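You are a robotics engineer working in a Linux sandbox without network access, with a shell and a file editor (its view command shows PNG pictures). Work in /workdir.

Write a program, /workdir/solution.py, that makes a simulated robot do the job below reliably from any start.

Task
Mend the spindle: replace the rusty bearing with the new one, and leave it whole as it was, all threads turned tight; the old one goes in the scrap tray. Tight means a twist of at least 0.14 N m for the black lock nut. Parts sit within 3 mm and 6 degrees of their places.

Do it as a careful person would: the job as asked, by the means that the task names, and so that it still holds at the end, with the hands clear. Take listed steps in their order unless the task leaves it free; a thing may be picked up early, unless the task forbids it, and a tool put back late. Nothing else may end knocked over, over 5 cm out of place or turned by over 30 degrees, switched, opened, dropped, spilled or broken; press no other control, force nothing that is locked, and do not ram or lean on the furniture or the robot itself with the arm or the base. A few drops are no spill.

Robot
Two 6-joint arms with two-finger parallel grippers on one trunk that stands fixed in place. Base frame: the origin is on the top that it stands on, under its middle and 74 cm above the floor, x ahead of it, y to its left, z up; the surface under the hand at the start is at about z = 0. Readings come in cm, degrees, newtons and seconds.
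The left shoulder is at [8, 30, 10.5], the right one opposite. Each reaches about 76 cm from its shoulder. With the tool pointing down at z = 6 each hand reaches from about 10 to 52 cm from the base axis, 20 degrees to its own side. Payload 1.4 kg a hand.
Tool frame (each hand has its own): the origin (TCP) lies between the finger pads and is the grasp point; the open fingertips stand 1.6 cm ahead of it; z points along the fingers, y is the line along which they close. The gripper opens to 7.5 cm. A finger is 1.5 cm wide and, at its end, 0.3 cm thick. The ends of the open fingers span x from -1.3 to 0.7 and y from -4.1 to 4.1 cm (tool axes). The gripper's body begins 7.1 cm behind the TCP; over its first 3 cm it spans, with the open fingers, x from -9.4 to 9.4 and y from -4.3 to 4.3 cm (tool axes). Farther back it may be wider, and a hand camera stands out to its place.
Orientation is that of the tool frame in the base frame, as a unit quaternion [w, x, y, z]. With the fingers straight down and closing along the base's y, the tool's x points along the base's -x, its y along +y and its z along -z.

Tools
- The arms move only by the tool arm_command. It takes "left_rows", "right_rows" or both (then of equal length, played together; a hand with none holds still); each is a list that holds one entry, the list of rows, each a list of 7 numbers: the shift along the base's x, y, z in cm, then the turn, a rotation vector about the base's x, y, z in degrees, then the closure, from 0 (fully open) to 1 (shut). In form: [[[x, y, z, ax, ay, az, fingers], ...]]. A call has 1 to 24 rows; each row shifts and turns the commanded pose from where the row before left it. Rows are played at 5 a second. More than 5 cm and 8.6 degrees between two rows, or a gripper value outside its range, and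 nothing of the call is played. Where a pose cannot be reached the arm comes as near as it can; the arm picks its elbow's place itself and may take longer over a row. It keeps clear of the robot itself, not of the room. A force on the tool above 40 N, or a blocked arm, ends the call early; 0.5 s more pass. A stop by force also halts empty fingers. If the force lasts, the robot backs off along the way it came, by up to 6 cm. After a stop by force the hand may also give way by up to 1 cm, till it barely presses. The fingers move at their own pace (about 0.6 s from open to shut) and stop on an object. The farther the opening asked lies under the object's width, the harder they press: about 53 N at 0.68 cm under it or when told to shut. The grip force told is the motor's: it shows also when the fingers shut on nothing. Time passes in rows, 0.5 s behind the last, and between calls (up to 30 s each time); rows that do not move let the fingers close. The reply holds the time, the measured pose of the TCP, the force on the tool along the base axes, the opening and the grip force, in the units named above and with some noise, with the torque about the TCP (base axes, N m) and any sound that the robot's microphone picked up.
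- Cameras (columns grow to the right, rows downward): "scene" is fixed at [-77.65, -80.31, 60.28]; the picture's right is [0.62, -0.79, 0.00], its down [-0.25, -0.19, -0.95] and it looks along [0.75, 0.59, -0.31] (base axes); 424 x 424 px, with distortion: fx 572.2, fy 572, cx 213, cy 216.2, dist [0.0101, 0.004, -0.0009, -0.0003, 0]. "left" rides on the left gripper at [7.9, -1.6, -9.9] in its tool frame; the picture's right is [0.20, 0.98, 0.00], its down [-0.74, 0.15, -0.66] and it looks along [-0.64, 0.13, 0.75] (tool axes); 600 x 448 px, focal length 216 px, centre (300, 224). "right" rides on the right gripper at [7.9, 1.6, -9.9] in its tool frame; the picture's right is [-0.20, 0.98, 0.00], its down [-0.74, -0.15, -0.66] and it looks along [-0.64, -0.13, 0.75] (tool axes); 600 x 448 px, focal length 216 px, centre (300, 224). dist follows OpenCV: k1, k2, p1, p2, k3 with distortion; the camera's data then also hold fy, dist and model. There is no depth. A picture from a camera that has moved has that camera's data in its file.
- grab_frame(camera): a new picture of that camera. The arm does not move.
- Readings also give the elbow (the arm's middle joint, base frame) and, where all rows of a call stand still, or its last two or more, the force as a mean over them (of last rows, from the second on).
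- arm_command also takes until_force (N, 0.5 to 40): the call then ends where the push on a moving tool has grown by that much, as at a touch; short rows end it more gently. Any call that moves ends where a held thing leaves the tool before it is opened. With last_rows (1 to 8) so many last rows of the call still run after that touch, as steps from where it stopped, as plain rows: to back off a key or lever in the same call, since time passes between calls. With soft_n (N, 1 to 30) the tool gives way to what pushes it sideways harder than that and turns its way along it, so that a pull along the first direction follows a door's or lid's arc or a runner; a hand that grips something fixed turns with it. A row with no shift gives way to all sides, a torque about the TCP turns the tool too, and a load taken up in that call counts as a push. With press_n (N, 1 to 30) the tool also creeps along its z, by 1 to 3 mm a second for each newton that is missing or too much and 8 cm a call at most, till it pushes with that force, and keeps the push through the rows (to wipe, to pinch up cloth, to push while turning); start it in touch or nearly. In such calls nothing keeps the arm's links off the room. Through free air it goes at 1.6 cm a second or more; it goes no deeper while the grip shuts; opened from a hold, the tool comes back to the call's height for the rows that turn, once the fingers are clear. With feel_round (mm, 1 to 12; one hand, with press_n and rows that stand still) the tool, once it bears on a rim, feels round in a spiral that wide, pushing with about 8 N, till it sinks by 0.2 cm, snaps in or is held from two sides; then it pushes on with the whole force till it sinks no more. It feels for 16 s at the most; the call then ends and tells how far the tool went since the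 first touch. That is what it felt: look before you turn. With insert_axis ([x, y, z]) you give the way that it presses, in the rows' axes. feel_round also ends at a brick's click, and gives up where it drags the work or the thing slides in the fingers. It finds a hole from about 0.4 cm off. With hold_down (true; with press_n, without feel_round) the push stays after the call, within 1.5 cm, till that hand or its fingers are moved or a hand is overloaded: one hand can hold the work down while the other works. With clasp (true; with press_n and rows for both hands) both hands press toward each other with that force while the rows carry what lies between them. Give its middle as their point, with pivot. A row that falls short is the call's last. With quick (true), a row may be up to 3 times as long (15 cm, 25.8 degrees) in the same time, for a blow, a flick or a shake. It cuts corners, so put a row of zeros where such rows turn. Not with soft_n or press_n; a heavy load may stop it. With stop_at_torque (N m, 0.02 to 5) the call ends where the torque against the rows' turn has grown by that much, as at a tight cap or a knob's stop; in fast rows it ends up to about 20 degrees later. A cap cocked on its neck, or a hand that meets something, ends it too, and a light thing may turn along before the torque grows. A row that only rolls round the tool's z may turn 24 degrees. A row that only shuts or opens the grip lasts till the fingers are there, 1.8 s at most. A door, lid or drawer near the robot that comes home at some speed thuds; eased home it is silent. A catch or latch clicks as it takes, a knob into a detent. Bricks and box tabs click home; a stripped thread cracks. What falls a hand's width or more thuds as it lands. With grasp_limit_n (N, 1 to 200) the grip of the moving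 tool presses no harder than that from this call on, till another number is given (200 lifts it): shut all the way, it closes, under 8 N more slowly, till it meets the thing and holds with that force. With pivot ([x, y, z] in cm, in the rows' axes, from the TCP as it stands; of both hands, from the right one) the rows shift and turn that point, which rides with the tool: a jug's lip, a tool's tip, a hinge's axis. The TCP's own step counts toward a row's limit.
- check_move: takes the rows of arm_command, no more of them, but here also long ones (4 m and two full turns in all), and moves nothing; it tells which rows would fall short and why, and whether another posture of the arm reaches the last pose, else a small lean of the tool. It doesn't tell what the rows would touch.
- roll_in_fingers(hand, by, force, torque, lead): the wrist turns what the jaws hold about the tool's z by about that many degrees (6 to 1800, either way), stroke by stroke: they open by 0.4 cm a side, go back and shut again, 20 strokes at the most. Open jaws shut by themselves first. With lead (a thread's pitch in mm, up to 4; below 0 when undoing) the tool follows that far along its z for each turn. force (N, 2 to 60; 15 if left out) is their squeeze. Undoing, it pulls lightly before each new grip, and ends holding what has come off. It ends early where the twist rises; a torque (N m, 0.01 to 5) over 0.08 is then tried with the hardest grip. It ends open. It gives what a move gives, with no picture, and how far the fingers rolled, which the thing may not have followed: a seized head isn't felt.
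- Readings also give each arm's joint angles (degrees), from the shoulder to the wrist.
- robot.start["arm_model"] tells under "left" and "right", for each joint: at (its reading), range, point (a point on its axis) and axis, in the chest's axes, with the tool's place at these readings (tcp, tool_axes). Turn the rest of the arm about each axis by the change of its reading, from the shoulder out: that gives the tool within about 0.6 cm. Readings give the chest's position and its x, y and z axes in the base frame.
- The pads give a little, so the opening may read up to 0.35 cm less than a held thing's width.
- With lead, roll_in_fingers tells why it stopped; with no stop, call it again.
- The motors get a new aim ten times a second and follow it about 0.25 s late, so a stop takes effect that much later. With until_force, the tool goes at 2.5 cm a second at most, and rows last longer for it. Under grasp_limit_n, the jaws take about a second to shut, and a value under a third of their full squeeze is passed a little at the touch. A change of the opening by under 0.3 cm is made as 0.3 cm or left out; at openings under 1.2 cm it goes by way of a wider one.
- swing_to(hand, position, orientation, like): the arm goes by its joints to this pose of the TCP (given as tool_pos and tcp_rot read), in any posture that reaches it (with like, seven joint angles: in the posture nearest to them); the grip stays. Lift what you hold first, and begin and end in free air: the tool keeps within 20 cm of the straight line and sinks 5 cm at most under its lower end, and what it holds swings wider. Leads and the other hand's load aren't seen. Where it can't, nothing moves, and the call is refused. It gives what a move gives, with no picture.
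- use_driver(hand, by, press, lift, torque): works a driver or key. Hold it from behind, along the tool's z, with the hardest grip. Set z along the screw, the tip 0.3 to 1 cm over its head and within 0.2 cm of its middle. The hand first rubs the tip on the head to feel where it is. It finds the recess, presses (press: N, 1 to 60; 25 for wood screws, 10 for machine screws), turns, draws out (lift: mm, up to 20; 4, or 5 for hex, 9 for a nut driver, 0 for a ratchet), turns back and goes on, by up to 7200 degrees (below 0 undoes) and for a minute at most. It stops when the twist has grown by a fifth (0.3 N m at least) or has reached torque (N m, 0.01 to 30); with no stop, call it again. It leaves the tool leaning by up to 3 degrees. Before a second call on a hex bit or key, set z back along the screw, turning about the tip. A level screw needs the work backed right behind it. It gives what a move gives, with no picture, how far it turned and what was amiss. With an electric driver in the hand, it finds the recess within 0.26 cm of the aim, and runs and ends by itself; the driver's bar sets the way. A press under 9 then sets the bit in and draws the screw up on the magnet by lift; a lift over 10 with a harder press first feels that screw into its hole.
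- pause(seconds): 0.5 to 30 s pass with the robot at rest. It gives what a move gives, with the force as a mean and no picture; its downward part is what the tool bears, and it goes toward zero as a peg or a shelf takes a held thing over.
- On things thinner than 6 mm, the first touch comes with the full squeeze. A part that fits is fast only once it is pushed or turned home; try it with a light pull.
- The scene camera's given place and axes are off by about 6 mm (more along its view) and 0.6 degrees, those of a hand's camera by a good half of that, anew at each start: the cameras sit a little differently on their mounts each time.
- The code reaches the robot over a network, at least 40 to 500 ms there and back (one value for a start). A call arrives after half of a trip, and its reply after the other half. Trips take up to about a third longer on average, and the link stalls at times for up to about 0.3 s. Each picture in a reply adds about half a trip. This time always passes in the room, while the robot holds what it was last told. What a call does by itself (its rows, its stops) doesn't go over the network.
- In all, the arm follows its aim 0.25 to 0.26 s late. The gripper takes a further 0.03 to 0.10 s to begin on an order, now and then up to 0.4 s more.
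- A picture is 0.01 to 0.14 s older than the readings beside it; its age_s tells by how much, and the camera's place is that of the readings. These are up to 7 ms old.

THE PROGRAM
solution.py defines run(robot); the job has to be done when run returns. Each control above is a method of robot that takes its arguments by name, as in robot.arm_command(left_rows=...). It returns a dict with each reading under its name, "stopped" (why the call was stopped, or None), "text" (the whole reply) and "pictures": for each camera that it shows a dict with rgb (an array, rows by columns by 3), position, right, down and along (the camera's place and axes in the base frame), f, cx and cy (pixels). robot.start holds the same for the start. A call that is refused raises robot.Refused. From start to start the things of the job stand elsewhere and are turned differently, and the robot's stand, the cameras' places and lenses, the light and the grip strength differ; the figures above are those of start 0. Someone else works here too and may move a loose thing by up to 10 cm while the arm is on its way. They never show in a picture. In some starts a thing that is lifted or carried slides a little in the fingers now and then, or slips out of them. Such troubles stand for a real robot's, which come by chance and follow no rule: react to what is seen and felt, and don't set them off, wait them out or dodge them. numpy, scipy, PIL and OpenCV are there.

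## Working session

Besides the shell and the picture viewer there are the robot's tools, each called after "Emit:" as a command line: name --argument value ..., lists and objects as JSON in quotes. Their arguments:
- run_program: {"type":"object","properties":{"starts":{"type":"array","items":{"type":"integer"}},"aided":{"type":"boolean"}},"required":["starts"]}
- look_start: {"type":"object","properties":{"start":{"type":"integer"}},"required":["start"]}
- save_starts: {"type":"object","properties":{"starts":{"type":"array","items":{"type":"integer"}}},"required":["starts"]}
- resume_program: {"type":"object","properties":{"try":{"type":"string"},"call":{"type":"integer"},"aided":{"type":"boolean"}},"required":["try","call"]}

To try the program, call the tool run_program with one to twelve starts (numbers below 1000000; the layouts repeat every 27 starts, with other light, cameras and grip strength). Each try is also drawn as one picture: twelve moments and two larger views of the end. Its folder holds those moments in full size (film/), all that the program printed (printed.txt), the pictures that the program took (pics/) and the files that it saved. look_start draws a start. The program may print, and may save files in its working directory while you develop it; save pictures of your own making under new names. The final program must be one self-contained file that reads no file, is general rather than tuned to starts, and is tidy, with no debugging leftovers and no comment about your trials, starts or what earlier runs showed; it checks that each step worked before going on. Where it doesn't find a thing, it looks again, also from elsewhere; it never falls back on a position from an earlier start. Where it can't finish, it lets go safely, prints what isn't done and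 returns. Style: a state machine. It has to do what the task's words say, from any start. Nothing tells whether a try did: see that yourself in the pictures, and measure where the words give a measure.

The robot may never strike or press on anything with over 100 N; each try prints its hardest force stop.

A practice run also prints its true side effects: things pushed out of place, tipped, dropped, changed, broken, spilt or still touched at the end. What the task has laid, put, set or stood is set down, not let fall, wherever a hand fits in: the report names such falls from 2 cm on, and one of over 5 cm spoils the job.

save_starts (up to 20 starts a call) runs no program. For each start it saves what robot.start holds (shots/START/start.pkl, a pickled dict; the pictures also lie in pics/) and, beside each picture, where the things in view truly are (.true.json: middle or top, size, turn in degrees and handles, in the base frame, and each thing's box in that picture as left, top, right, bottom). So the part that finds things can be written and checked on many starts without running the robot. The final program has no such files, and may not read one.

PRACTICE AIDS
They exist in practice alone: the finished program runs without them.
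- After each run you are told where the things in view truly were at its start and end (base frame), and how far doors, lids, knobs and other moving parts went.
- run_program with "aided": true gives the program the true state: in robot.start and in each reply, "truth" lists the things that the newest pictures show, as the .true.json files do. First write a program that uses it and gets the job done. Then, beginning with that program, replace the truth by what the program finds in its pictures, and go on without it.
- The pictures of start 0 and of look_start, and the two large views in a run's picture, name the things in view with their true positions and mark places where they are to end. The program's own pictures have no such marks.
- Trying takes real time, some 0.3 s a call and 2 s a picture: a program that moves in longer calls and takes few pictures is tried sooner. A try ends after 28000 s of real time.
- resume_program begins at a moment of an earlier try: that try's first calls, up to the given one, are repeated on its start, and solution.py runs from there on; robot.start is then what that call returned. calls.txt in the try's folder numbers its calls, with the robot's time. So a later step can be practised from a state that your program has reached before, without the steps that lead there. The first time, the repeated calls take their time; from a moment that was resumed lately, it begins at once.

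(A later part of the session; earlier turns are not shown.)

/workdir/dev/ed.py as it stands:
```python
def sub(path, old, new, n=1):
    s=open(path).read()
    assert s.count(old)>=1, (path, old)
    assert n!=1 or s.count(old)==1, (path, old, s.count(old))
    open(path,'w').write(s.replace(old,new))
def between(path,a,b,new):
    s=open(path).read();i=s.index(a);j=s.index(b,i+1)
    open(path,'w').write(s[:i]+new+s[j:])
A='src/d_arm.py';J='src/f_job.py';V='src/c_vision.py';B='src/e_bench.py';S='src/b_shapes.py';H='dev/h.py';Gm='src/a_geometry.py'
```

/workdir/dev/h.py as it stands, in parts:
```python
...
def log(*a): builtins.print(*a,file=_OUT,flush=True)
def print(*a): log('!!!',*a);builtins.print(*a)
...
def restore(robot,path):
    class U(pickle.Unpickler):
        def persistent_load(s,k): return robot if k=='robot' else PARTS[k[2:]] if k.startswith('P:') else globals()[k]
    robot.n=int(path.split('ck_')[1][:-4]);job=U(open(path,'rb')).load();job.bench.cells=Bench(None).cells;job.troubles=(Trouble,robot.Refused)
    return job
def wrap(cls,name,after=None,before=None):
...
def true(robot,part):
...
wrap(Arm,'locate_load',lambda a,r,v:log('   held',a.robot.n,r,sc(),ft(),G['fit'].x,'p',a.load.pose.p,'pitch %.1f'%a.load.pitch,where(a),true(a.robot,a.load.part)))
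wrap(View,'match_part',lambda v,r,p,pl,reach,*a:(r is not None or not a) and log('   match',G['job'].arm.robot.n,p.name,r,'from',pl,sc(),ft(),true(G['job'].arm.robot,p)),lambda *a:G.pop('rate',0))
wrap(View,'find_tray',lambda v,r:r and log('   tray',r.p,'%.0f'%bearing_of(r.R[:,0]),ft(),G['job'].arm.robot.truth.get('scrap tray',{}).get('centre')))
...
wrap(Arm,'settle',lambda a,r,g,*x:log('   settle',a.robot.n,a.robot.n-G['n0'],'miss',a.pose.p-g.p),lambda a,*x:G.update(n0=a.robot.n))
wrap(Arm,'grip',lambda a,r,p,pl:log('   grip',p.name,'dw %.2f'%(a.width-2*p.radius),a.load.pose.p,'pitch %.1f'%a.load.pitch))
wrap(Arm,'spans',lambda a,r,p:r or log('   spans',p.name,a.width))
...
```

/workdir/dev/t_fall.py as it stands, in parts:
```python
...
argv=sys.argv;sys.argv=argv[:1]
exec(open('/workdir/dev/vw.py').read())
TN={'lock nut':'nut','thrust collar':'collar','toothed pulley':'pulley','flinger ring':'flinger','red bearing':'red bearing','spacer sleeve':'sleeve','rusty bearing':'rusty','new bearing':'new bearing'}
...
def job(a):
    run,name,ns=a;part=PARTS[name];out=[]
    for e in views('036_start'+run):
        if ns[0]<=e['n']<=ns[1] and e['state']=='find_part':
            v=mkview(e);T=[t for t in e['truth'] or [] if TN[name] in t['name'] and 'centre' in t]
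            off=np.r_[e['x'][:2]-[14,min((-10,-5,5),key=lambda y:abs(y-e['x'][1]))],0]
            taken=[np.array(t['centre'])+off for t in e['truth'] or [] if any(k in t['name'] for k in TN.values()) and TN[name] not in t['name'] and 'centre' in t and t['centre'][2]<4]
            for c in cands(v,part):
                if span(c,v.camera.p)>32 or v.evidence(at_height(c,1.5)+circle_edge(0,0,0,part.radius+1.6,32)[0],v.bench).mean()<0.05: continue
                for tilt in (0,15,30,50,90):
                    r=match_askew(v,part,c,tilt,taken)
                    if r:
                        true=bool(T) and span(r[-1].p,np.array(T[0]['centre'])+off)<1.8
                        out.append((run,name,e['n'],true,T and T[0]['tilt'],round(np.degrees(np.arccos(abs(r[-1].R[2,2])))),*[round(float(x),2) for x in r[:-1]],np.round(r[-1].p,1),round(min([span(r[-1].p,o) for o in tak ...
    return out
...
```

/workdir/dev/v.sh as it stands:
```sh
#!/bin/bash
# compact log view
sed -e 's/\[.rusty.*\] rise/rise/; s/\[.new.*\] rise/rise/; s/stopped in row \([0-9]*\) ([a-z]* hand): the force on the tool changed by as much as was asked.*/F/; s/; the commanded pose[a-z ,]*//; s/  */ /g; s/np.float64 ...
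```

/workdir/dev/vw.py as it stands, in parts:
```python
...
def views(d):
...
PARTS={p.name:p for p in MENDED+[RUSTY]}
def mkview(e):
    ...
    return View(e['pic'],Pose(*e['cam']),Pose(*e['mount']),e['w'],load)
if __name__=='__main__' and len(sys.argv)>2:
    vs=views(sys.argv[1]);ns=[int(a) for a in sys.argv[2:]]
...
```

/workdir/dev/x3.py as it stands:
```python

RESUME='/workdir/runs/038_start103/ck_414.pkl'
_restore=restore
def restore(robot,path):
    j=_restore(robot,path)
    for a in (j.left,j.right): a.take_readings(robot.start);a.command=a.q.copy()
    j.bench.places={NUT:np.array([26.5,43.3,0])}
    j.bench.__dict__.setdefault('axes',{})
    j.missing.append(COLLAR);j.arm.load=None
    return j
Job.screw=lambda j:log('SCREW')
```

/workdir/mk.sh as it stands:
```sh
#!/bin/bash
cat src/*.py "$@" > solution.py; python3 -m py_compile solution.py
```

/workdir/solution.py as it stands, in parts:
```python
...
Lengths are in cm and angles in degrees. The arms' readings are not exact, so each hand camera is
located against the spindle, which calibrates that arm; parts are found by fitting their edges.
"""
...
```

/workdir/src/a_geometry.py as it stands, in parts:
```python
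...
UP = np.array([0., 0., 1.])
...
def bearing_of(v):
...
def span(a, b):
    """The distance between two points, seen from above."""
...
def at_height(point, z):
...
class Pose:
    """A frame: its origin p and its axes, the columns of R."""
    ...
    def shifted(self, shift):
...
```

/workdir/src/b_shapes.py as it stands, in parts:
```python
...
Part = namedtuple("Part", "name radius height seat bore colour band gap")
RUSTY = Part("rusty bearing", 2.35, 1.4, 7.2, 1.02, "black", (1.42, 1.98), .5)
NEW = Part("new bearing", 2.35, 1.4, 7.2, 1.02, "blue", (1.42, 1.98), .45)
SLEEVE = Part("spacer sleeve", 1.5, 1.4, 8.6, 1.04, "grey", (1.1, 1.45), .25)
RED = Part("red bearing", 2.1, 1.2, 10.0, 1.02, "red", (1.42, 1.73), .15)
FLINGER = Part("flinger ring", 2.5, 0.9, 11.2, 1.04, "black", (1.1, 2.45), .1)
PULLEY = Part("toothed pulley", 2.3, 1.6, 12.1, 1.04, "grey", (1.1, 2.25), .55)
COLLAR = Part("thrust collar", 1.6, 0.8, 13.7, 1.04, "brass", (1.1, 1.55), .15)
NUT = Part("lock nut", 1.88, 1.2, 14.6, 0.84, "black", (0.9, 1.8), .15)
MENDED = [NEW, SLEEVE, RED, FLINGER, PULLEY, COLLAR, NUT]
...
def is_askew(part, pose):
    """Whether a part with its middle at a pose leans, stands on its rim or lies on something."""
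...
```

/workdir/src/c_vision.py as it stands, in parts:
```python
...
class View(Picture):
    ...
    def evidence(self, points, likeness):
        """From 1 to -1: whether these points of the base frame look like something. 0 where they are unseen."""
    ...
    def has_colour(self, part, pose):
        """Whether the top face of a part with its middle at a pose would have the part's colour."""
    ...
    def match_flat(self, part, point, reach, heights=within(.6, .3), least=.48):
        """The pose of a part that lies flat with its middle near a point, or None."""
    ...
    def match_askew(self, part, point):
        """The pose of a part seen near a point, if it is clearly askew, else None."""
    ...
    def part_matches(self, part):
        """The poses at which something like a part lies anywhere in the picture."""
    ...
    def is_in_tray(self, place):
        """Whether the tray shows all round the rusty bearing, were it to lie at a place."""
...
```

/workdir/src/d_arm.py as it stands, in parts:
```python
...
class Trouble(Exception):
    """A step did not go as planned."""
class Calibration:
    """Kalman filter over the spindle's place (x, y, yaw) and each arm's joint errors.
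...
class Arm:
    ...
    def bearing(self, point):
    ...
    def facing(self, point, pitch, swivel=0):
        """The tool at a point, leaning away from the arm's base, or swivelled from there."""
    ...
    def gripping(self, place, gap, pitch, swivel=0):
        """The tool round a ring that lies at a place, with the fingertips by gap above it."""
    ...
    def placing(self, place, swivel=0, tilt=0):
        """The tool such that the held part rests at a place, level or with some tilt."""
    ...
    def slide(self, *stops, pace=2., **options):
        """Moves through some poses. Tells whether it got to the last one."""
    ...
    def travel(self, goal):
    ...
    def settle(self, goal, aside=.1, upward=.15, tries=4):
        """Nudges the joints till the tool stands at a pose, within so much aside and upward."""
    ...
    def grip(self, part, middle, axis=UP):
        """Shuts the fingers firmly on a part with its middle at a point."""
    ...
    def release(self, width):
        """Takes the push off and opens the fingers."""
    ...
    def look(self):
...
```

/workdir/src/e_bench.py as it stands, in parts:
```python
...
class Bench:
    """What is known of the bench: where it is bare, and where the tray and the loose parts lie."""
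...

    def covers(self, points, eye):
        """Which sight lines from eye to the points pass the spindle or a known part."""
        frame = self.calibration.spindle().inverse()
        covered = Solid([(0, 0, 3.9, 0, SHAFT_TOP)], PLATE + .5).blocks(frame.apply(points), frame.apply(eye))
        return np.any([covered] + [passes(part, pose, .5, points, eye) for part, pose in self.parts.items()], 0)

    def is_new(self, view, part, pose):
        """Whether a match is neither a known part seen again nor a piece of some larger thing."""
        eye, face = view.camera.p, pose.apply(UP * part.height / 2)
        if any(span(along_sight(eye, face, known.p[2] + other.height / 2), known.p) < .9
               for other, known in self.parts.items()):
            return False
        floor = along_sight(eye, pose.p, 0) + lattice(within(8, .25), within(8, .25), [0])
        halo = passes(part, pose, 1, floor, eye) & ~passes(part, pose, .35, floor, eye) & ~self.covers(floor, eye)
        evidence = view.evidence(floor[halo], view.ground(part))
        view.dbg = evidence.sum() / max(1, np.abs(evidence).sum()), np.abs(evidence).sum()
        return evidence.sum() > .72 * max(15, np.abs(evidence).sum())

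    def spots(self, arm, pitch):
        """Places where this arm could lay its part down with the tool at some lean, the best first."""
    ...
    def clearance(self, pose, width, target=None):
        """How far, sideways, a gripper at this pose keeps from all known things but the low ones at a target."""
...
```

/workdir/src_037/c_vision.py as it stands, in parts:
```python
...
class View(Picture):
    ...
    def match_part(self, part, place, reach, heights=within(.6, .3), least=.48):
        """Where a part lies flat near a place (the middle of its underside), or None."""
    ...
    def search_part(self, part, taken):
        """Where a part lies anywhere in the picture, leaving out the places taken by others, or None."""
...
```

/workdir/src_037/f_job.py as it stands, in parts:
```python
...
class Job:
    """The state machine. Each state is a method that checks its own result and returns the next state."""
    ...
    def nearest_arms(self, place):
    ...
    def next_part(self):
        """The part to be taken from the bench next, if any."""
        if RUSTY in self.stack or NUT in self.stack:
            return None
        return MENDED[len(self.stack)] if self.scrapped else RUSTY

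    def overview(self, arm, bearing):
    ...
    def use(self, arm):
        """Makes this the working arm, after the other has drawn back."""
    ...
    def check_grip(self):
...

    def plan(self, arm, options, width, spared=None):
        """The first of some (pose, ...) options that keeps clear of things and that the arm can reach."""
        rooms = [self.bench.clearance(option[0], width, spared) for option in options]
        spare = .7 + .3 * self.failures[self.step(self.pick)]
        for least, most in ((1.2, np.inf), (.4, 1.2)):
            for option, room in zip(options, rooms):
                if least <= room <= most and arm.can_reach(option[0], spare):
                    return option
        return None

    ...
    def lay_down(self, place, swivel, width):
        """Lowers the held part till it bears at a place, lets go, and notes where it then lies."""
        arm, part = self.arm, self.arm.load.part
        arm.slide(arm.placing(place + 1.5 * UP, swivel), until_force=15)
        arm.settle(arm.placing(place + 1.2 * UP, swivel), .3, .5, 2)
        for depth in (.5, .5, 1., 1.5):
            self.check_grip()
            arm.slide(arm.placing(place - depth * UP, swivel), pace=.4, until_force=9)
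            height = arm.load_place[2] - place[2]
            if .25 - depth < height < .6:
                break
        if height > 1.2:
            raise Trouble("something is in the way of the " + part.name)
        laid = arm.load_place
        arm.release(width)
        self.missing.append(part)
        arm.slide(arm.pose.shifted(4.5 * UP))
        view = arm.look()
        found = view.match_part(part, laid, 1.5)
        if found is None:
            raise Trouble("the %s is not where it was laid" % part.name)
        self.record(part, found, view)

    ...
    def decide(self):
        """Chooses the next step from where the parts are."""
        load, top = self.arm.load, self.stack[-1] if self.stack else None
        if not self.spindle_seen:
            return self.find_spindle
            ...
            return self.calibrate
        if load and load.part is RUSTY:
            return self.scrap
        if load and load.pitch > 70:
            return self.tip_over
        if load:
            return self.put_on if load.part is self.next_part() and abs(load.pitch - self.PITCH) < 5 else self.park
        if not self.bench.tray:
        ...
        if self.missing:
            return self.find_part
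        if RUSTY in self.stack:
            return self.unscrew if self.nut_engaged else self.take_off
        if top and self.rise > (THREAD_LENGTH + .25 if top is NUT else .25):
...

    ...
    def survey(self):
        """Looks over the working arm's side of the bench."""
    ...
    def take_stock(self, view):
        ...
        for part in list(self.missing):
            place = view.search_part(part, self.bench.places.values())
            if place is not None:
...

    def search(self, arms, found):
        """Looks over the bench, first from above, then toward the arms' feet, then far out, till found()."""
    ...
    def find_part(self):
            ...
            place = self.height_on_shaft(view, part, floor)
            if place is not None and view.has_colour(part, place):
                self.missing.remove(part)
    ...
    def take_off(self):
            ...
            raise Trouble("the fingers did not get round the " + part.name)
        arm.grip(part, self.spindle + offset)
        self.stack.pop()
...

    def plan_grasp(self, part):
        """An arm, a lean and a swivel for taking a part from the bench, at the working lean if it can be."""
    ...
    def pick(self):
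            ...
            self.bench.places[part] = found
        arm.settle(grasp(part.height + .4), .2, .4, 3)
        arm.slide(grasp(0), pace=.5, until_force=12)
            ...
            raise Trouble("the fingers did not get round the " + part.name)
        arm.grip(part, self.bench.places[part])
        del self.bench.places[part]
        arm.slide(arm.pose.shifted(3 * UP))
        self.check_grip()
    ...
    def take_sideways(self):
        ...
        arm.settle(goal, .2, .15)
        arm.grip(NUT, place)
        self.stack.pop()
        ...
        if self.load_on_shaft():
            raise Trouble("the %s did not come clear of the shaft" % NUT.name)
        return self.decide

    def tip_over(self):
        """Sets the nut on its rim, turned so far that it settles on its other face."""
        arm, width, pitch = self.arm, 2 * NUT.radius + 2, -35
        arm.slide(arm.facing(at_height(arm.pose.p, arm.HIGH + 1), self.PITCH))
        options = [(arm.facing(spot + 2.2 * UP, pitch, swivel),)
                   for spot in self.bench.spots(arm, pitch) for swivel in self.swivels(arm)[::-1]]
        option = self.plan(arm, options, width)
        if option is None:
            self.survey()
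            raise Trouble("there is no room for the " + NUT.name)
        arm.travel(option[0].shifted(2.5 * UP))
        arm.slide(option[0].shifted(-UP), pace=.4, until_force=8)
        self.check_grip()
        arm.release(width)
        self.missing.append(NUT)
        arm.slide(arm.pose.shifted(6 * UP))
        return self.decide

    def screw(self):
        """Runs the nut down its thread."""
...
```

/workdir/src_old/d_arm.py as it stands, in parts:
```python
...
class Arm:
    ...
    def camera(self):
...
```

```bash
cd /workdir; python3 - <<'E'
exec(open('dev/ed.py').read())
sub(J,'''        """The part to be taken from the bench next, if any."""
''','''        """The part to be scrapped or fitted next, if any."""
''')
between(J,'''    def plan(self''','''        spare = ''','''    def plan(self, arm, options, width, target=None):
        """The first of some (pose, ...) options that keeps clear of things and that the arm can reach."""
        rooms = [self.bench.clearance(option[0], width, target) for option in options]
''')
sub(J,'''        found = view.match_part(part, laid, 1.5)
''','''        found = view.match_flat(part, laid, 1.5)
''')
sub(J,'''        laid = arm.load_place
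''','''        laid = arm.load_place + UP * part.height / 2
''')
sub(J,'''        if load and load.part is RUSTY:
            return self.scrap
        if load and load.pitch > 70:
            return self.tip_over
''','''        if load and abs(load.pitch) > 40:
            return self.tip_over
        if load and load.part is RUSTY:
            return self.scrap
''')
sub(J,'''        if RUSTY in self.stack:
            return self.unscrew''','''        if self.bench.askew():
            return self.pick
        if RUSTY in self.stack:
            return self.unscrew''')
between(J,'''            place = view.search_part(''','''    def search(self''','''            pose = next((pose for pose in view.part_matches(part) if self.bench.is_new(view, part, pose)), None)
            if pose:
                self.record(part, pose, view)

    def record(self, part, pose, view):
        """Notes how a missing part was seen to lie. The rusty bearing is done with once it lies in the tray."""
        self.missing.remove(part)
        if part is RUSTY and view.is_in_tray(pose.p):
            self.scrapped = True
        else:
            self.bench.parts[part] = pose

''')
sub(J,'''view.has_colour(part, place):''','''view.has_colour(part, Pose(place + UP * part.height / 2)):''')
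sub(J,'''arm.grip(part, self.spindle + offset)''','''arm.grip(part, self.spindle + offset + UP * part.height / 2)''')
sub(J,'''arm.grip(NUT, place)''','''arm.grip(NUT, place + UP * NUT.height / 2)''')
between(J,'''    def plan_grasp(''','''        arm.settle(grasp(part.height + .4)''','''    def grasp(self, arm, part, pitch, swivel, height=0):
        """The tool round a part on the bench, or some height above that. A tilted part is taken deeper."""
        pose = self.bench.parts[part]
        depth = part.height / 2 + .5 * (1 - pose.R[2, 2])
        return arm.gripping(pose.p + UP * (height - depth), part.gap, pitch, swivel)

    def plan_grasp(self, part):
        """An arm, a lean and a swivel for taking a part across a level diameter, at the working lean if it is flat."""
        pose, width = self.bench.parts[part], 2 * part.radius + 1.8
        arms = self.nearest_arms(self.bench.tray.p if part is RUSTY else pose.p)
        for arm in (arm for arm in arms if arm.reach(pose.p) < 48):
            self.use(arm)
            if arm.reach(pose.p) < 23:
                arm.travel(self.overview(arm, arm.bearing(pose.p)))
            leans, swivels = (self.PITCH, 12, 0, -12, -24), self.swivels(arm)
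            if pose.R[2, 2] < .99:
                downhill = bearing_of(pose.R[:, 2]) - arm.bearing(pose.p)
                leans, swivels = sorted(leans, key=abs), [(downhill + way) % 360 - 180 for way in (0, 180)]
            options = [(self.grasp(arm, part, pitch, swivel), pitch, swivel) for pitch in leans for swivel in swivels]
            option = self.plan(arm, options, width, pose.p)
            if option:
                return arm, option[1], option[2]
        del self.bench.parts[part]
        self.missing.append(part)
        raise Trouble("the %s cannot be reached" % part.name)

    def pick(self):
        """Takes a part that lies askew, or else the next one, from the bench. Looks for it again on the way down."""
        askew = self.bench.askew()
        part = askew or self.next_part()
        arm, pitch, swivel = self.plan_grasp(part)
        grasp = lambda height: self.grasp(arm, part, pitch, swivel, height)
        arm.opening = 2 * part.radius + 1.8
        for height, reach in [(5.5, 1.5)] if askew else [(7.5, 2.4), (3., 1.)]:
            arm.travel(grasp(height))
            view, expected = arm.look(), self.bench.parts.pop(part).p
            found = askew and view.match_askew(part, expected) or view.match_flat(part, expected, reach)
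            if found is None:
                self.missing.append(part)
                raise Trouble("the %s is not where it was" % part.name)
            self.bench.parts[part] = found
''')
sub(J,'''        arm.grip(part, self.bench.places[part])
        del self.bench.places[part]
''','''        arm.grip(part, found.p, found.R[:, 2])
        del self.bench.parts[part]
''')
sub(J,'''            raise Trouble("the %s did not come clear of the shaft" % NUT.name)
''','''            raise Trouble("the %s did not come clear of the shaft" % NUT.name)
        arm.slide(arm.facing(at_height(arm.pose.p, arm.HIGH + 1), self.PITCH))
''')
between(J,'''    def tip_over(''','''    def screw(''','''    def tip_over(self):
        """Sets the held part on its rim, leaning so far that it settles on a face: the nut on its other one."""
        arm, part = self.arm, self.arm.load.part
        width, pitch = 2 * part.radius + 2, 30 if arm.load.pitch % 180 < 85 else -35
        options = [(arm.placing(spot, swivel, pitch - arm.load.pitch),)
                   for spot in self.bench.spots(arm, pitch) for swivel in self.swivels(arm)[::np.sign(pitch)]]
        option = self.plan(arm, options, width)
        if option is None:
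            self.survey()
            raise Trouble("there is no room for the " + part.name)
        arm.travel(option[0].shifted(2.3 * UP))
        arm.slide(option[0].shifted(-1.1 * UP), pace=.4, until_force=8)
        self.check_grip()
        arm.release(width)
        self.missing.append(part)
        arm.slide(arm.pose.shifted(6 * UP))
        return self.decide

''')
sub(B,'''    def covers(''','''    def askew(self):
        """A known part that does not lie flat on the bench, if there is one."""
        return next((part for part, pose in self.parts.items() if is_askew(part, pose)), None)

    def covers(''')
sub(H,'''wrap(View,'match_part',lambda v,r,p,pl,reach,*a:(r is not None or not a) and log('   match',G['job'].arm.robot.n,p.name,r,''','''wrap(View,'match_askew',lambda v,r,p,pl:r and log('   askew',G['job'].arm.robot.n,p.name,r.p,r.R[:,2],'sup %.2f'%v.best,true(G['job'].arm.robot,p)))
wrap(Bench,'is_new',lambda b,r,v,p,pose:log('   is_new',r,p.name,pose.p,getattr(v,'dbg',None)))
wrap(View,'match_flat',lambda v,r,p,pl,reach,*a:(r is not None or not a) and log('   match',G['job'].arm.robot.n,p.name,r and r.p-UP*p.height/2,''')
sub(H,"lambda a,r,p,pl:log('   grip'","lambda a,r,p,*pl:log('   grip'")
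sub(H,'''    robot.n=int(path''','''    def fix(job):
        if 'places' in job.bench.__dict__: job.bench.parts={p:Pose(x+UP*p.height/2) for p,x in job.bench.__dict__.pop('places').items()}
    robot.n=int(path''')
sub(H,'''job.troubles=(Trouble,robot.Refused)
''','''job.troubles=(Trouble,robot.Refused);fix(job)
''')
sub('dev/x3.py','''    j.bench.places={NUT:np.array([26.5,43.3,0])}
    j.bench.__dict__.setdefault('axes',{})
''','''    j.bench.parts={NUT:Pose([26.5,43.3,.6])}
''')
E
cat > dev/t_ask.py <<'E'
import sys,time
argv=sys.argv;sys.argv=argv[:1]
exec(open('/workdir/dev/vw.py').read())
TN={'lock nut':'nut','thrust collar':'collar','toothed pulley':'pulley','flinger ring':'flinger','red bearing':'red bearing','spacer sleeve':'sleeve','rusty bearing':'rusty','new bearing':'new bearing'}
def job(a):
    run,name,ns=a;part=PARTS[name];out=[];seen={}
    for e in views(run):
        for t in e['truth'] or []:
            for p in PARTS.values():
                if TN[p.name] in t['name'] and 'centre' in t: seen[p]=t
        if ns[0]<=e['n']<=ns[1] and e['state'] in('find_part','pick'):
            v=mkview(e);T=seen.get(part)
            off=np.r_[e['x'][:2]-[14,min((-10,-5,5),key=lambda y:abs(y-e['x'][1]))],0]
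            c=Calibration();c.x=e['x'];b=Bench(c)
            for p,t in seen.items():
                if p is not part and p is not RUSTY and t['centre'][2]<4:
                    m=np.array(t['centre'])+off;b.parts[p]=v.match_flat(p,m,2.2) or Pose(m)
            t0=time.process_time()
            for pose in v.part_matches(part):
                v.dbg=(9,0);r=b.is_new(v,part,pose);d=span(pose.p,np.array(T['centre'])+off)
                out.append('%s %s %d %s %s ok=%d T%d tilt %.0f sup %.2f halo %.2f/%d d %.1f dz %.1f %s cpu %.1f'%(run[9:],TN[name],e['n'],'askew' if is_askew(part,pose) else 'flat','TRUE' if d<2.5 else 'FALSE',r,T['tilt'],np.degrees(np.arccos(abs(pose.R[2,2]))),getattr(v,'best',0),*v.dbg,d,pose.p[2]-T['centre'][2],pose.p[:2].round(),time.process_time()-t0))
                if r: break
    return out
if __name__=='__main__':
    from multiprocessing import Pool
    cv2.setNumThreads(1)
    L=(('15','lock nut',(100,109)),('15','toothed pulley',(162,167)),('15','spacer sleeve',(213,220)),('9','flinger ring',(143,148)),('9','thrust collar',(103,112)),('22','thrust collar',(175,186)),('22','flinger ring',(221,226)),('25','flinger ring',(155,160)),('25','red bearing',(174,230)),('12','toothed pulley',(165,220)),('6','spacer sleeve',(195,203)),('20','spacer sleeve',(432,439)),('20','new bearing',(288,326)),('22','lock nut',(92,130)),('2','new bearing',(300,350)),('4','spacer sleeve',(213,222)))
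    L=[('039_start103','thrust collar',(0,999))]+[('036_start'+a,b,c) for a,b,c in L]
    with Pool(2) as p: R=sum(p.map(job,L,1),[])
    open('/tmp/ask.txt','w').write('\n'.join(R)+'\n')
E
time python3 dev/t_ask.py; grep -c "FALSE ok=0" /tmp/ask.txt; grep "FALSE ok=0" /tmp/ask.txt | awk '{print $13}' | sort | tail -7 | tr '\n' ' '; echo; grep "FALSE ok=1" /tmp/ask.txt | head -40; grep TRUE /tmp/ask.txt | grep -v "^103" | head -40;  grep "TRUE ok=1" /tmp/ask.txt | grep -c "^103"
```

```text
30
9.00/0 9.00/0 9.00/0 9.00/0 9.00/0 9.00/0 9.00/0 
15 nut 104 askew TRUE ok=1 T152 tilt 27 sup 0.85 halo 1.00/169 d 0.3 dz 0.1 [19. 14.] cpu 0.3
15 nut 108 askew TRUE ok=1 T152 tilt 32 sup 0.80 halo 1.00/204 d 0.2 dz -0.1 [19. 14.] cpu 0.5
15 pulley 166 askew TRUE ok=1 T22 tilt 21 sup 0.86 halo 1.00/201 d 0.2 dz -0.2 [15. 10.] cpu 0.5
9 flinger 147 askew TRUE ok=1 T30 tilt 25 sup 0.81 halo 1.00/168 d 0.7 dz -0.5 [26. 23.] cpu 0.3
9 collar 111 flat TRUE ok=0 T0 tilt 0 sup 0.00 halo 0.00/0 d 0.8 dz -1.2 [13. -1.] cpu 1.9
22 collar 179 askew TRUE ok=0 T0 tilt 11 sup 0.69 halo 1.00/10 d 0.6 dz -1.4 [23. 16.] cpu 0.4
22 collar 183 askew TRUE ok=1 T0 tilt 3 sup 0.91 halo 1.00/97 d 0.4 dz -0.1 [23. 16.] cpu 0.3
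22 collar 185 askew TRUE ok=1 T0 tilt 54 sup 0.89 halo 1.00/97 d 0.2 dz -0.3 [23. 17.] cpu 0.3
25 flinger 159 askew TRUE ok=1 T153 tilt 24 sup 0.80 halo 1.00/164 d 1.4 dz -0.4 [23. 42.] cpu 0.8
12 pulley 202 askew TRUE ok=1 T90 tilt 90 sup 0.83 halo 1.00/213 d 0.8 dz 0.1 [ 2. 14.] cpu 2.1
6 sleeve 199 askew TRUE ok=1 T90 tilt 88 sup 0.69 halo 1.00/189 d 0.5 dz 0.0 [16. 12.] cpu 1.2
20 sleeve 436 askew TRUE ok=1 T90 tilt 85 sup 0.83 halo 1.00/234 d 1.9 dz 0.1 [33. 27.] cpu 1.1
20 new bearing 292 askew TRUE ok=1 T14 tilt 15 sup 0.90 halo 1.00/129 d 1.8 dz -0.1 [22. 20.] cpu 1.7
20 new bearing 296 askew TRUE ok=1 T14 tilt 14 sup 0.88 halo 1.00/231 d 1.6 dz -0.1 [22. 20.] cpu 1.0
20 new bearing 298 askew TRUE ok=1 T14 tilt 15 sup 0.74 halo 1.00/285 d 1.7 dz 0.0 [22. 20.] cpu 1.1
20 new bearing 310 askew TRUE ok=1 T14 tilt 15 sup 0.89 halo 1.00/199 d 1.7 dz -0.0 [22. 20.] cpu 0.9
20 new bearing 312 askew TRUE ok=1 T14 tilt 15 sup 0.85 halo 1.00/269 d 1.8 dz 0.0 [22. 20.] cpu 0.8
20 new bearing 324 askew TRUE ok=1 T14 tilt 14 sup 0.93 halo 1.00/215 d 1.7 dz -0.1 [22. 20.] cpu 0.9
20 new bearing 326 askew TRUE ok=1 T14 tilt 15 sup 0.85 halo 1.00/249 d 1.8 dz 0.1 [22. 20.] cpu 0.7
4 sleeve 218 flat TRUE ok=0 T0 tilt 0 sup 0.69 halo 9.00/0 d 0.5 dz -0.6 [11.  9.] cpu 1.1
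11
real	3m24.718s
user	6m2.503s
sys	0m2.066s
```

```bash
cd /workdir; cat > dev/t_ask3.py <<'E'
import sys,time,os
argv=sys.argv;sys.argv=argv[:1]
exec(open('/workdir/dev/vw.py').read())
TN={'lock nut':'nut','thrust collar':'collar','toothed pulley':'pulley','flinger ring':'flinger','red bearing':'red bearing','spacer sleeve':'sleeve','rusty bearing':'rusty','new bearing':'new bearing'}
def job(run):
    out=[]
    for e in views(run):
        if e['truth'] and e['state'] in('find_part','calibrate'):
            v=mkview(e);off=np.r_[e['x'][:2]-[14,min((-10,-5,5),key=lambda y:abs(y-e['x'][1]))],0]
            c=Calibration();c.x=e['x'];b=Bench(c)
            for t in e['truth']:
                for p in PARTS.values():
                    if TN[p.name] in t['name'] and 'centre' in t and t['tilt'] in(0,180) and abs(t['centre'][2]-p.height/2)<.15 and e['n']>30:
                        m=np.array(t['centre'])+off;f=v.match_flat(p,m,2.2)
                        if f is None: continue
                        pose=v.match_askew(p,f.p)
                        out.append('%s %s %d %s'%(run,TN[p.name],e['n'],'fine' if pose is None else 'ASKEW sup %.2f tilt %.0f z %.2f flatz %.2f dist %.0f'%(v.best,np.degrees(np.arccos(abs(pose.R[2,2]))),pose.p[2]-p.height/2,f.p[2]-p.height/2,span(pose.p,v.camera.p))))
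    return out
if __name__=='__main__':
    from multiprocessing import Pool
    cv2.setNumThreads(1)
    L=[os.path.basename(r) for r in glob.glob('/workdir/runs/03[689]_*')]
    with Pool(2) as p: R=sum(p.map(job,L,1),[])
    open('/tmp/ask3.txt','w').write('\n'.join(R)+'\n')
E
time python3 dev/t_ask3.py; grep -c fine /tmp/ask3.txt; grep -c ASKEW /tmp/ask3.txt; grep ASKEW /tmp/ask3.txt | cut -c10- | shuf -n 30 --random-source=solution.py
```

```text
788
12
25 collar 229 ASKEW sup 1.00 tilt 15 z 0.42 flatz 0.00 dist 19
12 collar 984 ASKEW sup 0.68 tilt 54 z 0.85 flatz -0.15 dist 17
20 nut 632 ASKEW sup 0.75 tilt 80 z 1.32 flatz -0.19 dist 47
12 nut 902 ASKEW sup 0.83 tilt 10 z 0.43 flatz 0.09 dist 5
12 flinger 693 ASKEW sup 0.97 tilt 12 z 0.64 flatz 0.50 dist 1
25 nut 211 ASKEW sup 0.87 tilt 14 z 0.31 flatz -0.09 dist 8
12 nut 986 ASKEW sup 0.84 tilt 12 z 0.43 flatz 0.08 dist 5
20 nut 598 ASKEW sup 0.98 tilt 6 z 1.14 flatz -0.10 dist 4
22 red bearing 345 ASKEW sup 0.78 tilt 2 z 1.25 flatz -0.03 dist 20
20 nut 684 ASKEW sup 0.72 tilt 80 z 1.20 flatz -0.25 dist 44
20 collar 720 ASKEW sup 0.71 tilt 13 z 0.39 flatz 0.07 dist 41
12 nut 608 ASKEW sup 0.85 tilt 11 z 0.41 flatz 0.05 dist 6
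real	2m23.426s
user	4m12.587s
sys	0m2.975s
```

```bash
cd /workdir; cat > dev/x4.py <<'E'

_decide=Job.decide
def decide(j):
    s=_decide(j)
    if s.__name__ in('take_off','screw','put_on') or s.__name__=='pick' and not j.bench.askew() and G.get('picked'): log('ENOUGH',s.__name__);return None
    if j.arm.load: G['picked']=1
    return s
Job.decide=decide
E
./mk.sh dev/h.py dev/x3.py; for r in 12:163 15:98 15:160 15:211 20:286 20:430 22:173 22:219 25:153 25:172 4:212 6:193 9:101 9:141; do s=${r%:*}; n=${r#*:}; echo -n "$r -> "; ls runs/036_start$s/ck_* | sed 's/.*ck_//; s/.pkl//' | sort -n | awk -v n=$n '$1>n{print $1; exit}' | tr '\n' ' '; done
```

```text
12:163 -> 168 15:98 -> 103 15:160 -> 165 15:211 -> 216 20:286 -> 291 20:430 -> 435 22:173 -> 178 22:219 -> 224 25:153 -> 158 25:172 -> 177 4:212 -> 217 6:193 -> 198 9:101 -> 106 9:141 -> 146 
```

Emit:
resume_program --try "037_start103" --call 417 --aided true

```text
start 103: the program ran to its end; ended at 2232 s after 439 calls; force stops 0; side effects: none; picture: runs/040_start103/film.png
truly, at the start (base frame, cm): new bearing middle [23.7, 15.6, 0.7], turned -34.0 degrees; steel spacer sleeve middle [14.0, 5.0, 9.3], turned -90.0 degrees; red bearing middle [14.0, 5.0, 10.6], turned -90.0 degrees; black flinger ring middle [14.0, 5.0, 11.7], turned -90.0 degrees; toothed pulley middle [14.0, 5.0, 12.9], turned -90.0 degrees; brass thrust collar middle [14.0, 5.0, 14.1], turned -90.0 degrees; black lock nut middle [14.0, 5.0, 15.2], turned -90.0 degrees; rusty bearing middle [14.0, 5.0, 7.9], turned -90.0 degrees; scrap top [21.0, -25.0, 0.4], turned -90.0 degrees; yellow-marked valve body middle [34.5, -43.0, 2.5], turned -90.0 degrees; leaflet middle [41.6, 13.9, 13.3], turned -93.0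 degrees; scrap tray middle [21.0, -25.0, 1.5], turned -90.0 degrees; oil can middle [47.0, 50.0, 9.3], turned -90.0 degrees
truly, at the end (base frame, cm): new bearing middle [14.0, 5.0, 7.9], turned -66.0 degrees; steel spacer sleeve middle [14.0, 5.0, 9.3], turned -91.0 degrees; red bearing middle [14.0, 5.0, 10.6], turned -2.0 degrees; black flinger ring middle [14.0, 5.0, 11.7], turned -87.0 degrees; toothed pulley middle [14.0, 5.0, 12.9], turned -83.0 degrees; brass thrust collar middle [8.4, 19.5, 1.6], turned -179.0 degrees; black lock nut middle [26.5, 43.3, 0.6], turned -92.0 degrees; rusty bearing middle [20.3, -25.5, 1.1], turned 175.0 degrees; scrap top [21.0, -25.0, 0.4], turned -90.0 degrees; scrap tray middle [21.0, -25.0, 1.5], turned -90.0 degrees; yellow-marked valve body middle [34.5, -43.0, 2.5], turned -90.0 degrees; leaflet middle [41.6, 13.9, 13.3], turned -93.0 degrees; oil can middle [47.0, 50.0, 9.3], turned -90.0 degrees
find_part: the thrust collar was not found
find_part: the thrust collar was not found
find_part: the thrust collar was not found
find_part: the thrust collar was not found
find_part: the thrust collar was not found
find_part: the thrust collar was not found
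Not done: the thrust collar is not on the spindle; the lock nut is not on the spindle; the lock nut has not been tightened.
```

```bash
cd /workdir; dev/v.sh runs/040_start103/log.txt | cut -c1-170 | head -60
```

```text
== find_part call 414 t 869.9 left rise 0.00 load None cpu 1
frame keys ['stopped', 'text', 'taken', 'truth', 'pictures']
 STOP 416 None ['heard: thud']
 spindle 417 True sup 0.73/568 [-0.06 0. -0.02 0.03 0.07 -0.34] S [14.13 5.02 -0.27]
 shaft 417 thrust collar [0. 0. 13.65] rate 0.39 
 match 432 thrust collar [37.83 -44.4 0.18] from [37.19 -44.03 0.4] rate 0.60 sup 0.58/89 
 is_new False thrust collar [37.83 -44.4 0.58] (np.float32(0.30813614), np.float32(133.62402))
 askew 434 thrust collar [7.97 17.85 1.56] [-0.12 -0.99 0.03] sup 0.84 true [8.4 19.5 1.2] tilt 90
 is_new False thrust collar [7.97 17.85 1.56] (np.float32(-0.17151667), np.float32(305.18134))
 askew 434 thrust collar [7.96 17.93 1.52] [-0.11 -0.99 0.03] sup 0.83 true [8.4 19.5 1.2] tilt 90
 is_new False thrust collar [7.96 17.93 1.52] (np.float32(-0.18219577), np.float32(302.38904))
 askew 448 thrust collar [8.25 19.85 1.6] [-0.01 -1. 0.] sup 0.85 true [8.4 19.5 1.2] tilt 90
 is_new False thrust collar [8.25 19.85 1.6] (np.float32(0.050868083), np.float32(230.25276))
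 askew 448 thrust collar [8.24 19.87 1.57] [-0.01 -1. 0.] sup 0.87 true [8.4 19.5 1.2] tilt 90
 is_new False thrust collar [8.24 19.87 1.57] (np.float32(0.046727974), np.float32(229.25276))
 match 457 thrust collar [38.89 -47.65 0.23] from [38.94 -47.5 0.4] rate 0.58 sup 0.49/89 true [8.4 19.5 1.2] tilt 90
 is_new False thrust collar [38.89 -47.65 0.63] (np.float32(0.58942395), np.float32(293.0595))
 askew 476 thrust collar [37.36 -45.47 1.32] [-0.53 0.47 0.71] sup 0.73 
 is_new False thrust collar [37.36 -45.47 1.32] (np.float32(0.3385992), np.float32(244.65265))
 askew 478 thrust collar [36.87 -44.67 0.76] [0.18 0.03 0.98] sup 0.71 
 is_new False thrust collar [36.87 -44.67 0.76] (np.float32(0.39199266), np.float32(255.193))
 askew 480 thrust collar [8.68 18.45 1.57] [0. -1. -0.06] sup 0.80 true [8.4 19.5 1.2] tilt 90
 is_new False thrust collar [8.68 18.45 1.57] (np.float32(-0.42222354), np.float32(226.40373))
 askew 485 thrust collar [8.91 20.05 1.57] [-0.2 -0.75 0.63] sup 0.79 true [8.4 19.5 1.2] tilt 90
 is_new False thrust collar [8.91 20.05 1.57] (np.float32(0.26841435), np.float32(301.21185))
!!! find_part: the thrust collar was not found
== recover call 485 t 1089.8 right rise 0.00 load None cpu 54
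 slide 487 True 25 miss [0. -0. -0.] tcp [5.65 -8.97 27.38] lag [-0.04 -0.02 -0.39] F [0.5 -0.7 -0.3] w 6.38/0
== find_part call 487 t 1096.2 right rise 0.00 load None cpu 54
 askew 488 thrust collar [8.93 19.78 1.71] [0.01 -1. 0.02] sup 0.87 true [8.4 19.5 1.2] tilt 90
 is_new False thrust collar [8.93 19.78 1.71] (np.float32(0.32516673), np.float32(324.86035))
 askew 488 thrust collar [8.96 19.66 1.8] [-0.19 -0.78 0.6] sup 0.84 true [8.4 19.5 1.2] tilt 90
 is_new False thrust collar [8.96 19.66 1.8] (np.float32(0.31210855), np.float32(295.7945))
 spindle 490 True sup 0.73/559 [-0.09 0.04 -0.08 -0.09 -0.13 0.19] S [14.13 5.02 -0.27]
 shaft 490 thrust collar [0. 0. 13.65] rate 0.37 true [8.4 19.5 1.2] tilt 90
 askew 490 thrust collar [8.58 19.62 1.57] [0.03 -1. 0.02] sup 0.83 true [8.4 19.5 1.2] tilt 90
 is_new False thrust collar [8.58 19.62 1.57] (np.float32(-0.047803994), np.float32(241.51999))
 askew 494 thrust collar [8.17 18.14 1.43] [0.03 -0.76 0.65] sup 0.82 true [8.4 19.5 1.2] tilt 90
 is_new False thrust collar [8.17 18.14 1.43] (np.float32(-0.2567406), np.float32(278.84814))
 askew 498 thrust collar [-5.59 -64.13 1.22] [0.13 -0.56 0.82] sup 0.74 
 is_new False thrust collar [-5.59 -64.13 1.22] (np.float32(-0.09249738), np.float32(293.5091))
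 askew 515 thrust collar [14.71 -30.1 1.56] [-0.84 0.02 0.55] sup 0.65 true [8.4 19.5 1.2] tilt 90
 is_new False thrust collar [14.71 -30.1 1.56] (np.float32(-0.12935872), np.float32(194.53685))
 askew 521 thrust collar [26.13 -21.1 1.53] [0.9 0.01 0.44] sup 0.77 true [8.4 19.5 1.2] tilt 90
 is_new False thrust collar [26.13 -21.1 1.53] (np.float32(-0.037185553), np.float32(214.53842))
 askew 532 thrust collar [8.24 19.85 1.61] [-0. -1. 0.01] sup 0.81 true [8.4 19.5 1.2] tilt 90
 is_new False thrust collar [8.24 19.85 1.61] (np.float32(0.050024465), np.float32(229.05304))
 askew 532 thrust collar [8.21 19.89 1.54] [-0. -1. 0.01] sup 0.85 true [8.4 19.5 1.2] tilt 90
 is_new False thrust collar [8.21 19.89 1.54] (np.float32(0.050991498), np.float32(228.84227))
 askew 537 thrust collar [37.49 -45.66 0.74] [-0.09 0.22 0.97] sup 0.63 true [8.4 19.5 1.2] tilt 90
 is_new False thrust collar [37.49 -45.66 0.74] (np.float32(0.4385651), np.float32(252.44675))
 match 539 thrust collar [37.08 -44.65 -0.06] from [35.18 -44.12 0.4] rate 0.58 sup 0.51/89 true [8.4 19.5 1.2] tilt 90
 is_new False thrust collar [37.08 -44.65 0.34] (np.float32(0.50375175), np.float32(228.42177))
 match 541 thrust collar [8.84 19.9 -0.07] from [9.07 19.62 0.4] rate 0.65 sup 0.73/90 true [8.4 19.5 1.2] tilt 90
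 is_new False thrust collar [8.84 19.9 0.33] (np.float32(-0.5070393), np.float32(174.34697))
 askew 546 thrust collar [8.8 20.06 1.51] [0.12 -0.78 0.62] sup 0.83 true [8.4 19.5 1.2] tilt 90
 is_new False thrust collar [8.8 20.06 1.51] (np.float32(0.3812417), np.float32(319.71912))
!!! find_part: the thrust collar was not found
== recover call 558 t 1320.5 left rise 0.00 load None cpu 111
 slide 560 True 25 miss [0. 0. 0.01] tcp [5.54 9.22 27.] lag [-0.01 -0.21 0.01] F [0.7 0. -1.6] w 7.51/0
```

```bash
cd /workdir; python3 dev/vw.py 040_start103 415 448 485 434
```

```text
(no output)
```

View /tmp/v.png

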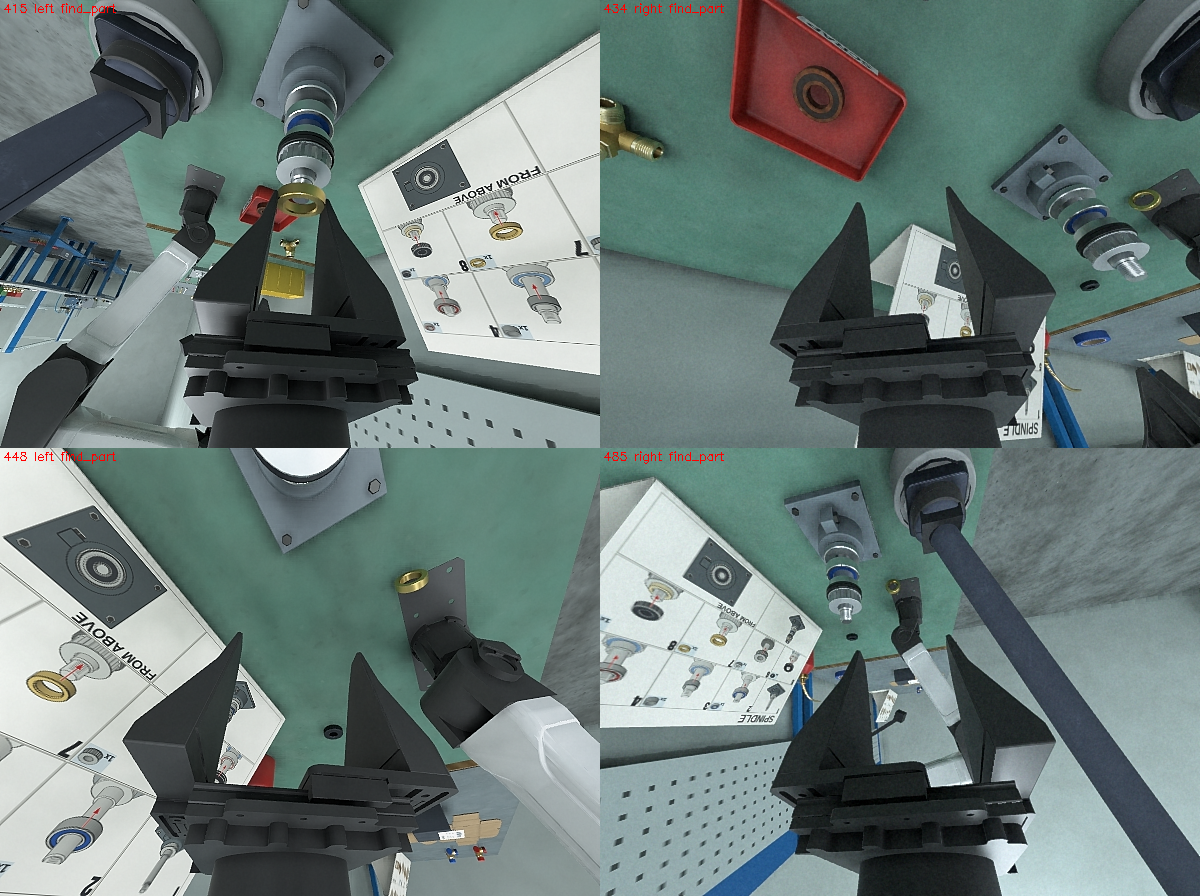

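```bash
cd /workdir; python3 - <<'E'
exec(open('dev/ed.py').read())
sub(B,'''        return evidence.sum() > .72 * max(15, np.abs(evidence).sum())''','''        least = .72 if part is COLLAR else .25       # the port of a brass fitting looks much like the collar
        return evidence.sum() > least * max(15, np.abs(evidence).sum())''')
T={}
for s,n in ((12,168),(15,103),(15,165),(15,216),(20,291),(20,435),(22,178),(22,224),(25,158),(25,177),(4,217),(6,198),(9,106),(9,146)):
    l=[l for l in open(f'runs/036_start{s}/calls.txt') if l.split()[0]==str(n)][0]
    T[float(l.split()[1])]=f'/workdir/runs/036_start{s}/ck_{n}.pkl';print(s,l.strip())
open('dev/x5.py','w').write('''
TABLE=%r
RESUME=1
_restore=restore
def restore(robot,path):
    t=min(TABLE,key=lambda t:abs(t-robot.start['t']));log('RESUME',t,robot.start['t'],TABLE[t])
    return _restore(robot,TABLE[t])
'''%T)
E
./mk.sh dev/h.py dev/x5.py dev/x4.py
```

```text
12 168 339.0 s arm_command
15 103 252.0 s arm_command
15 165 350.6 s arm_command
15 216 443.3 s arm_command
20 291 499.2 s arm_command
20 435 699.6 s arm_command
22 178 374.5 s arm_command
22 224 444.8 s arm_command
25 158 327.8 s arm_command
25 177 358.0 s arm_command
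4 217 403.1 s arm_command
6 198 392.8 s arm_command
9 106 227.0 s arm_command
9 146 282.3 s arm_command
```

Emit:
resume_program --try "036_start15" --call 103 --aided true

```text
start 15: the program ran to its end; ended at 293 s after 20 calls; force stops 0; side effects: none; picture: runs/041_start15/film.png
truly, at the start (base frame, cm): new bearing middle [16.0, 13.8, 0.7], turned -159.0 degrees; steel spacer sleeve middle [14.0, -5.0, 9.3], turned -90.0 degrees; red bearing middle [14.0, -5.0, 10.6], turned -90.0 degrees; black flinger ring middle [14.0, -5.0, 11.7], turned -90.0 degrees; toothed pulley middle [14.0, -5.0, 12.9], turned -90.0 degrees; brass thrust collar middle [14.0, -5.0, 14.1], turned -90.0 degrees; black lock nut middle [14.0, -5.0, 15.2], turned -90.0 degrees; rusty bearing middle [14.0, -5.0, 7.9], turned -90.0 degrees; scrap top [21.0, -35.0, 0.4], turned -90.0 degrees; oil can middle [47.0, 40.0, 9.3], turned -90.0 degrees; scrap tray middle [21.0, -35.0, 1.5], turned -90.0 degrees; yellow-marked valve body middle [34.5, -53.0, 2.5], turned -90.0 degrees; leaflet middle [44.7, 0.4, 13.3], turned -90.0 degrees
truly, at the end (base frame, cm): new bearing middle [15.4, 13.8, 0.7], turned -161.0 degrees; steel spacer sleeve middle [14.0, -5.0, 9.3], turned -90.0 degrees; red bearing middle [14.0, -5.0, 10.6], turned -90.0 degrees; black flinger ring middle [14.0, -5.0, 11.7], turned -90.0 degrees; toothed pulley middle [14.0, -5.0, 12.9], turned -90.0 degrees; brass thrust collar middle [14.0, -5.0, 14.1], turned -90.0 degrees; black lock nut middle [27.3, 43.2, 0.6], turned 62.0 degrees; rusty bearing middle [14.0, -5.0, 7.9], turned -90.0 degrees; scrap top [21.0, -35.0, 0.4], turned -90.0 degrees; oil can middle [47.0, 40.0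, 9.3], turned -90.0 degrees; scrap tray middle [21.0, -35.0, 1.5], turned -90.0 degrees; yellow-marked valve body middle [34.5, -53.0, 2.5], turned -90.0 degrees; leaflet middle [44.7, 0.4, 13.3], turned -90.0 degrees; masking tape middle [47.0, 78.0, 1.3], turned -90.0 degrees
```

Emit:
resume_program --try "036_start6" --call 198 --aided true

```text
start 6: the program ran to its end; ended at 405 s after 5 calls; force stops 0; side effects: none; picture: runs/042_start6/film.png
truly, at the start (base frame, cm): new bearing middle [20.1, 17.6, 0.7], turned 180.0 degrees; steel spacer sleeve middle [14.0, -5.0, 9.3], turned -90.0 degrees; red bearing middle [14.0, -5.0, 10.6], turned -90.0 degrees; black flinger ring middle [14.0, -5.0, 11.7], turned -90.0 degrees; toothed pulley middle [14.0, -5.0, 12.9], turned -90.0 degrees; brass thrust collar middle [14.0, -5.0, 14.1], turned -90.0 degrees; black lock nut middle [14.0, -5.0, 15.2], turned -90.0 degrees; rusty bearing middle [14.0, -5.0, 7.9], turned -90.0 degrees; scrap top [21.0, -35.0, 0.4], turned -90.0 degrees; oil can middle [47.0, 40.0, 9.3], turned -90.0 degrees; scrap tray middle [21.0, -35.0, 1.5], turned -90.0 degrees; yellow-marked valve body middle [34.5, -53.0, 2.5], turned -90.0 degrees; leaflet middle [45.5, -4.2, 13.3], turned -82.0 degrees
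truly, at the end (base frame, cm): new bearing middle [20.1, 17.7, 0.7], turned 179.0 degrees; steel spacer sleeve middle [15.4, 12.2, 1.5], turned 23.0 degrees; red bearing middle [12.1, 4.3, 0.6], turned -90.0 degrees; black flinger ring middle [29.3, 31.6, 0.5], turned -8.0 degrees; toothed pulley middle [26.3, 24.6, 0.8], turned -28.0 degrees; brass thrust collar middle [12.8, 11.0, 0.4], turned -82.0 degrees; black lock nut middle [26.9, 10.1, 0.6], turned -74.0 degrees; rusty bearing middle [14.0, -5.0, 7.9], turned -90.0 degrees; scrap top [21.0, -35.0, 0.4], turned -90.0 degrees; scrap tray middle [21.0, -35.0, 1.5], turned -90.0 degrees; yellow-marked valve body middle [34.5, -53.0, 2.5], turned -90.0 degrees; leaflet middle [45.5, -4.2, 13.3], turned -82.0 degrees
```

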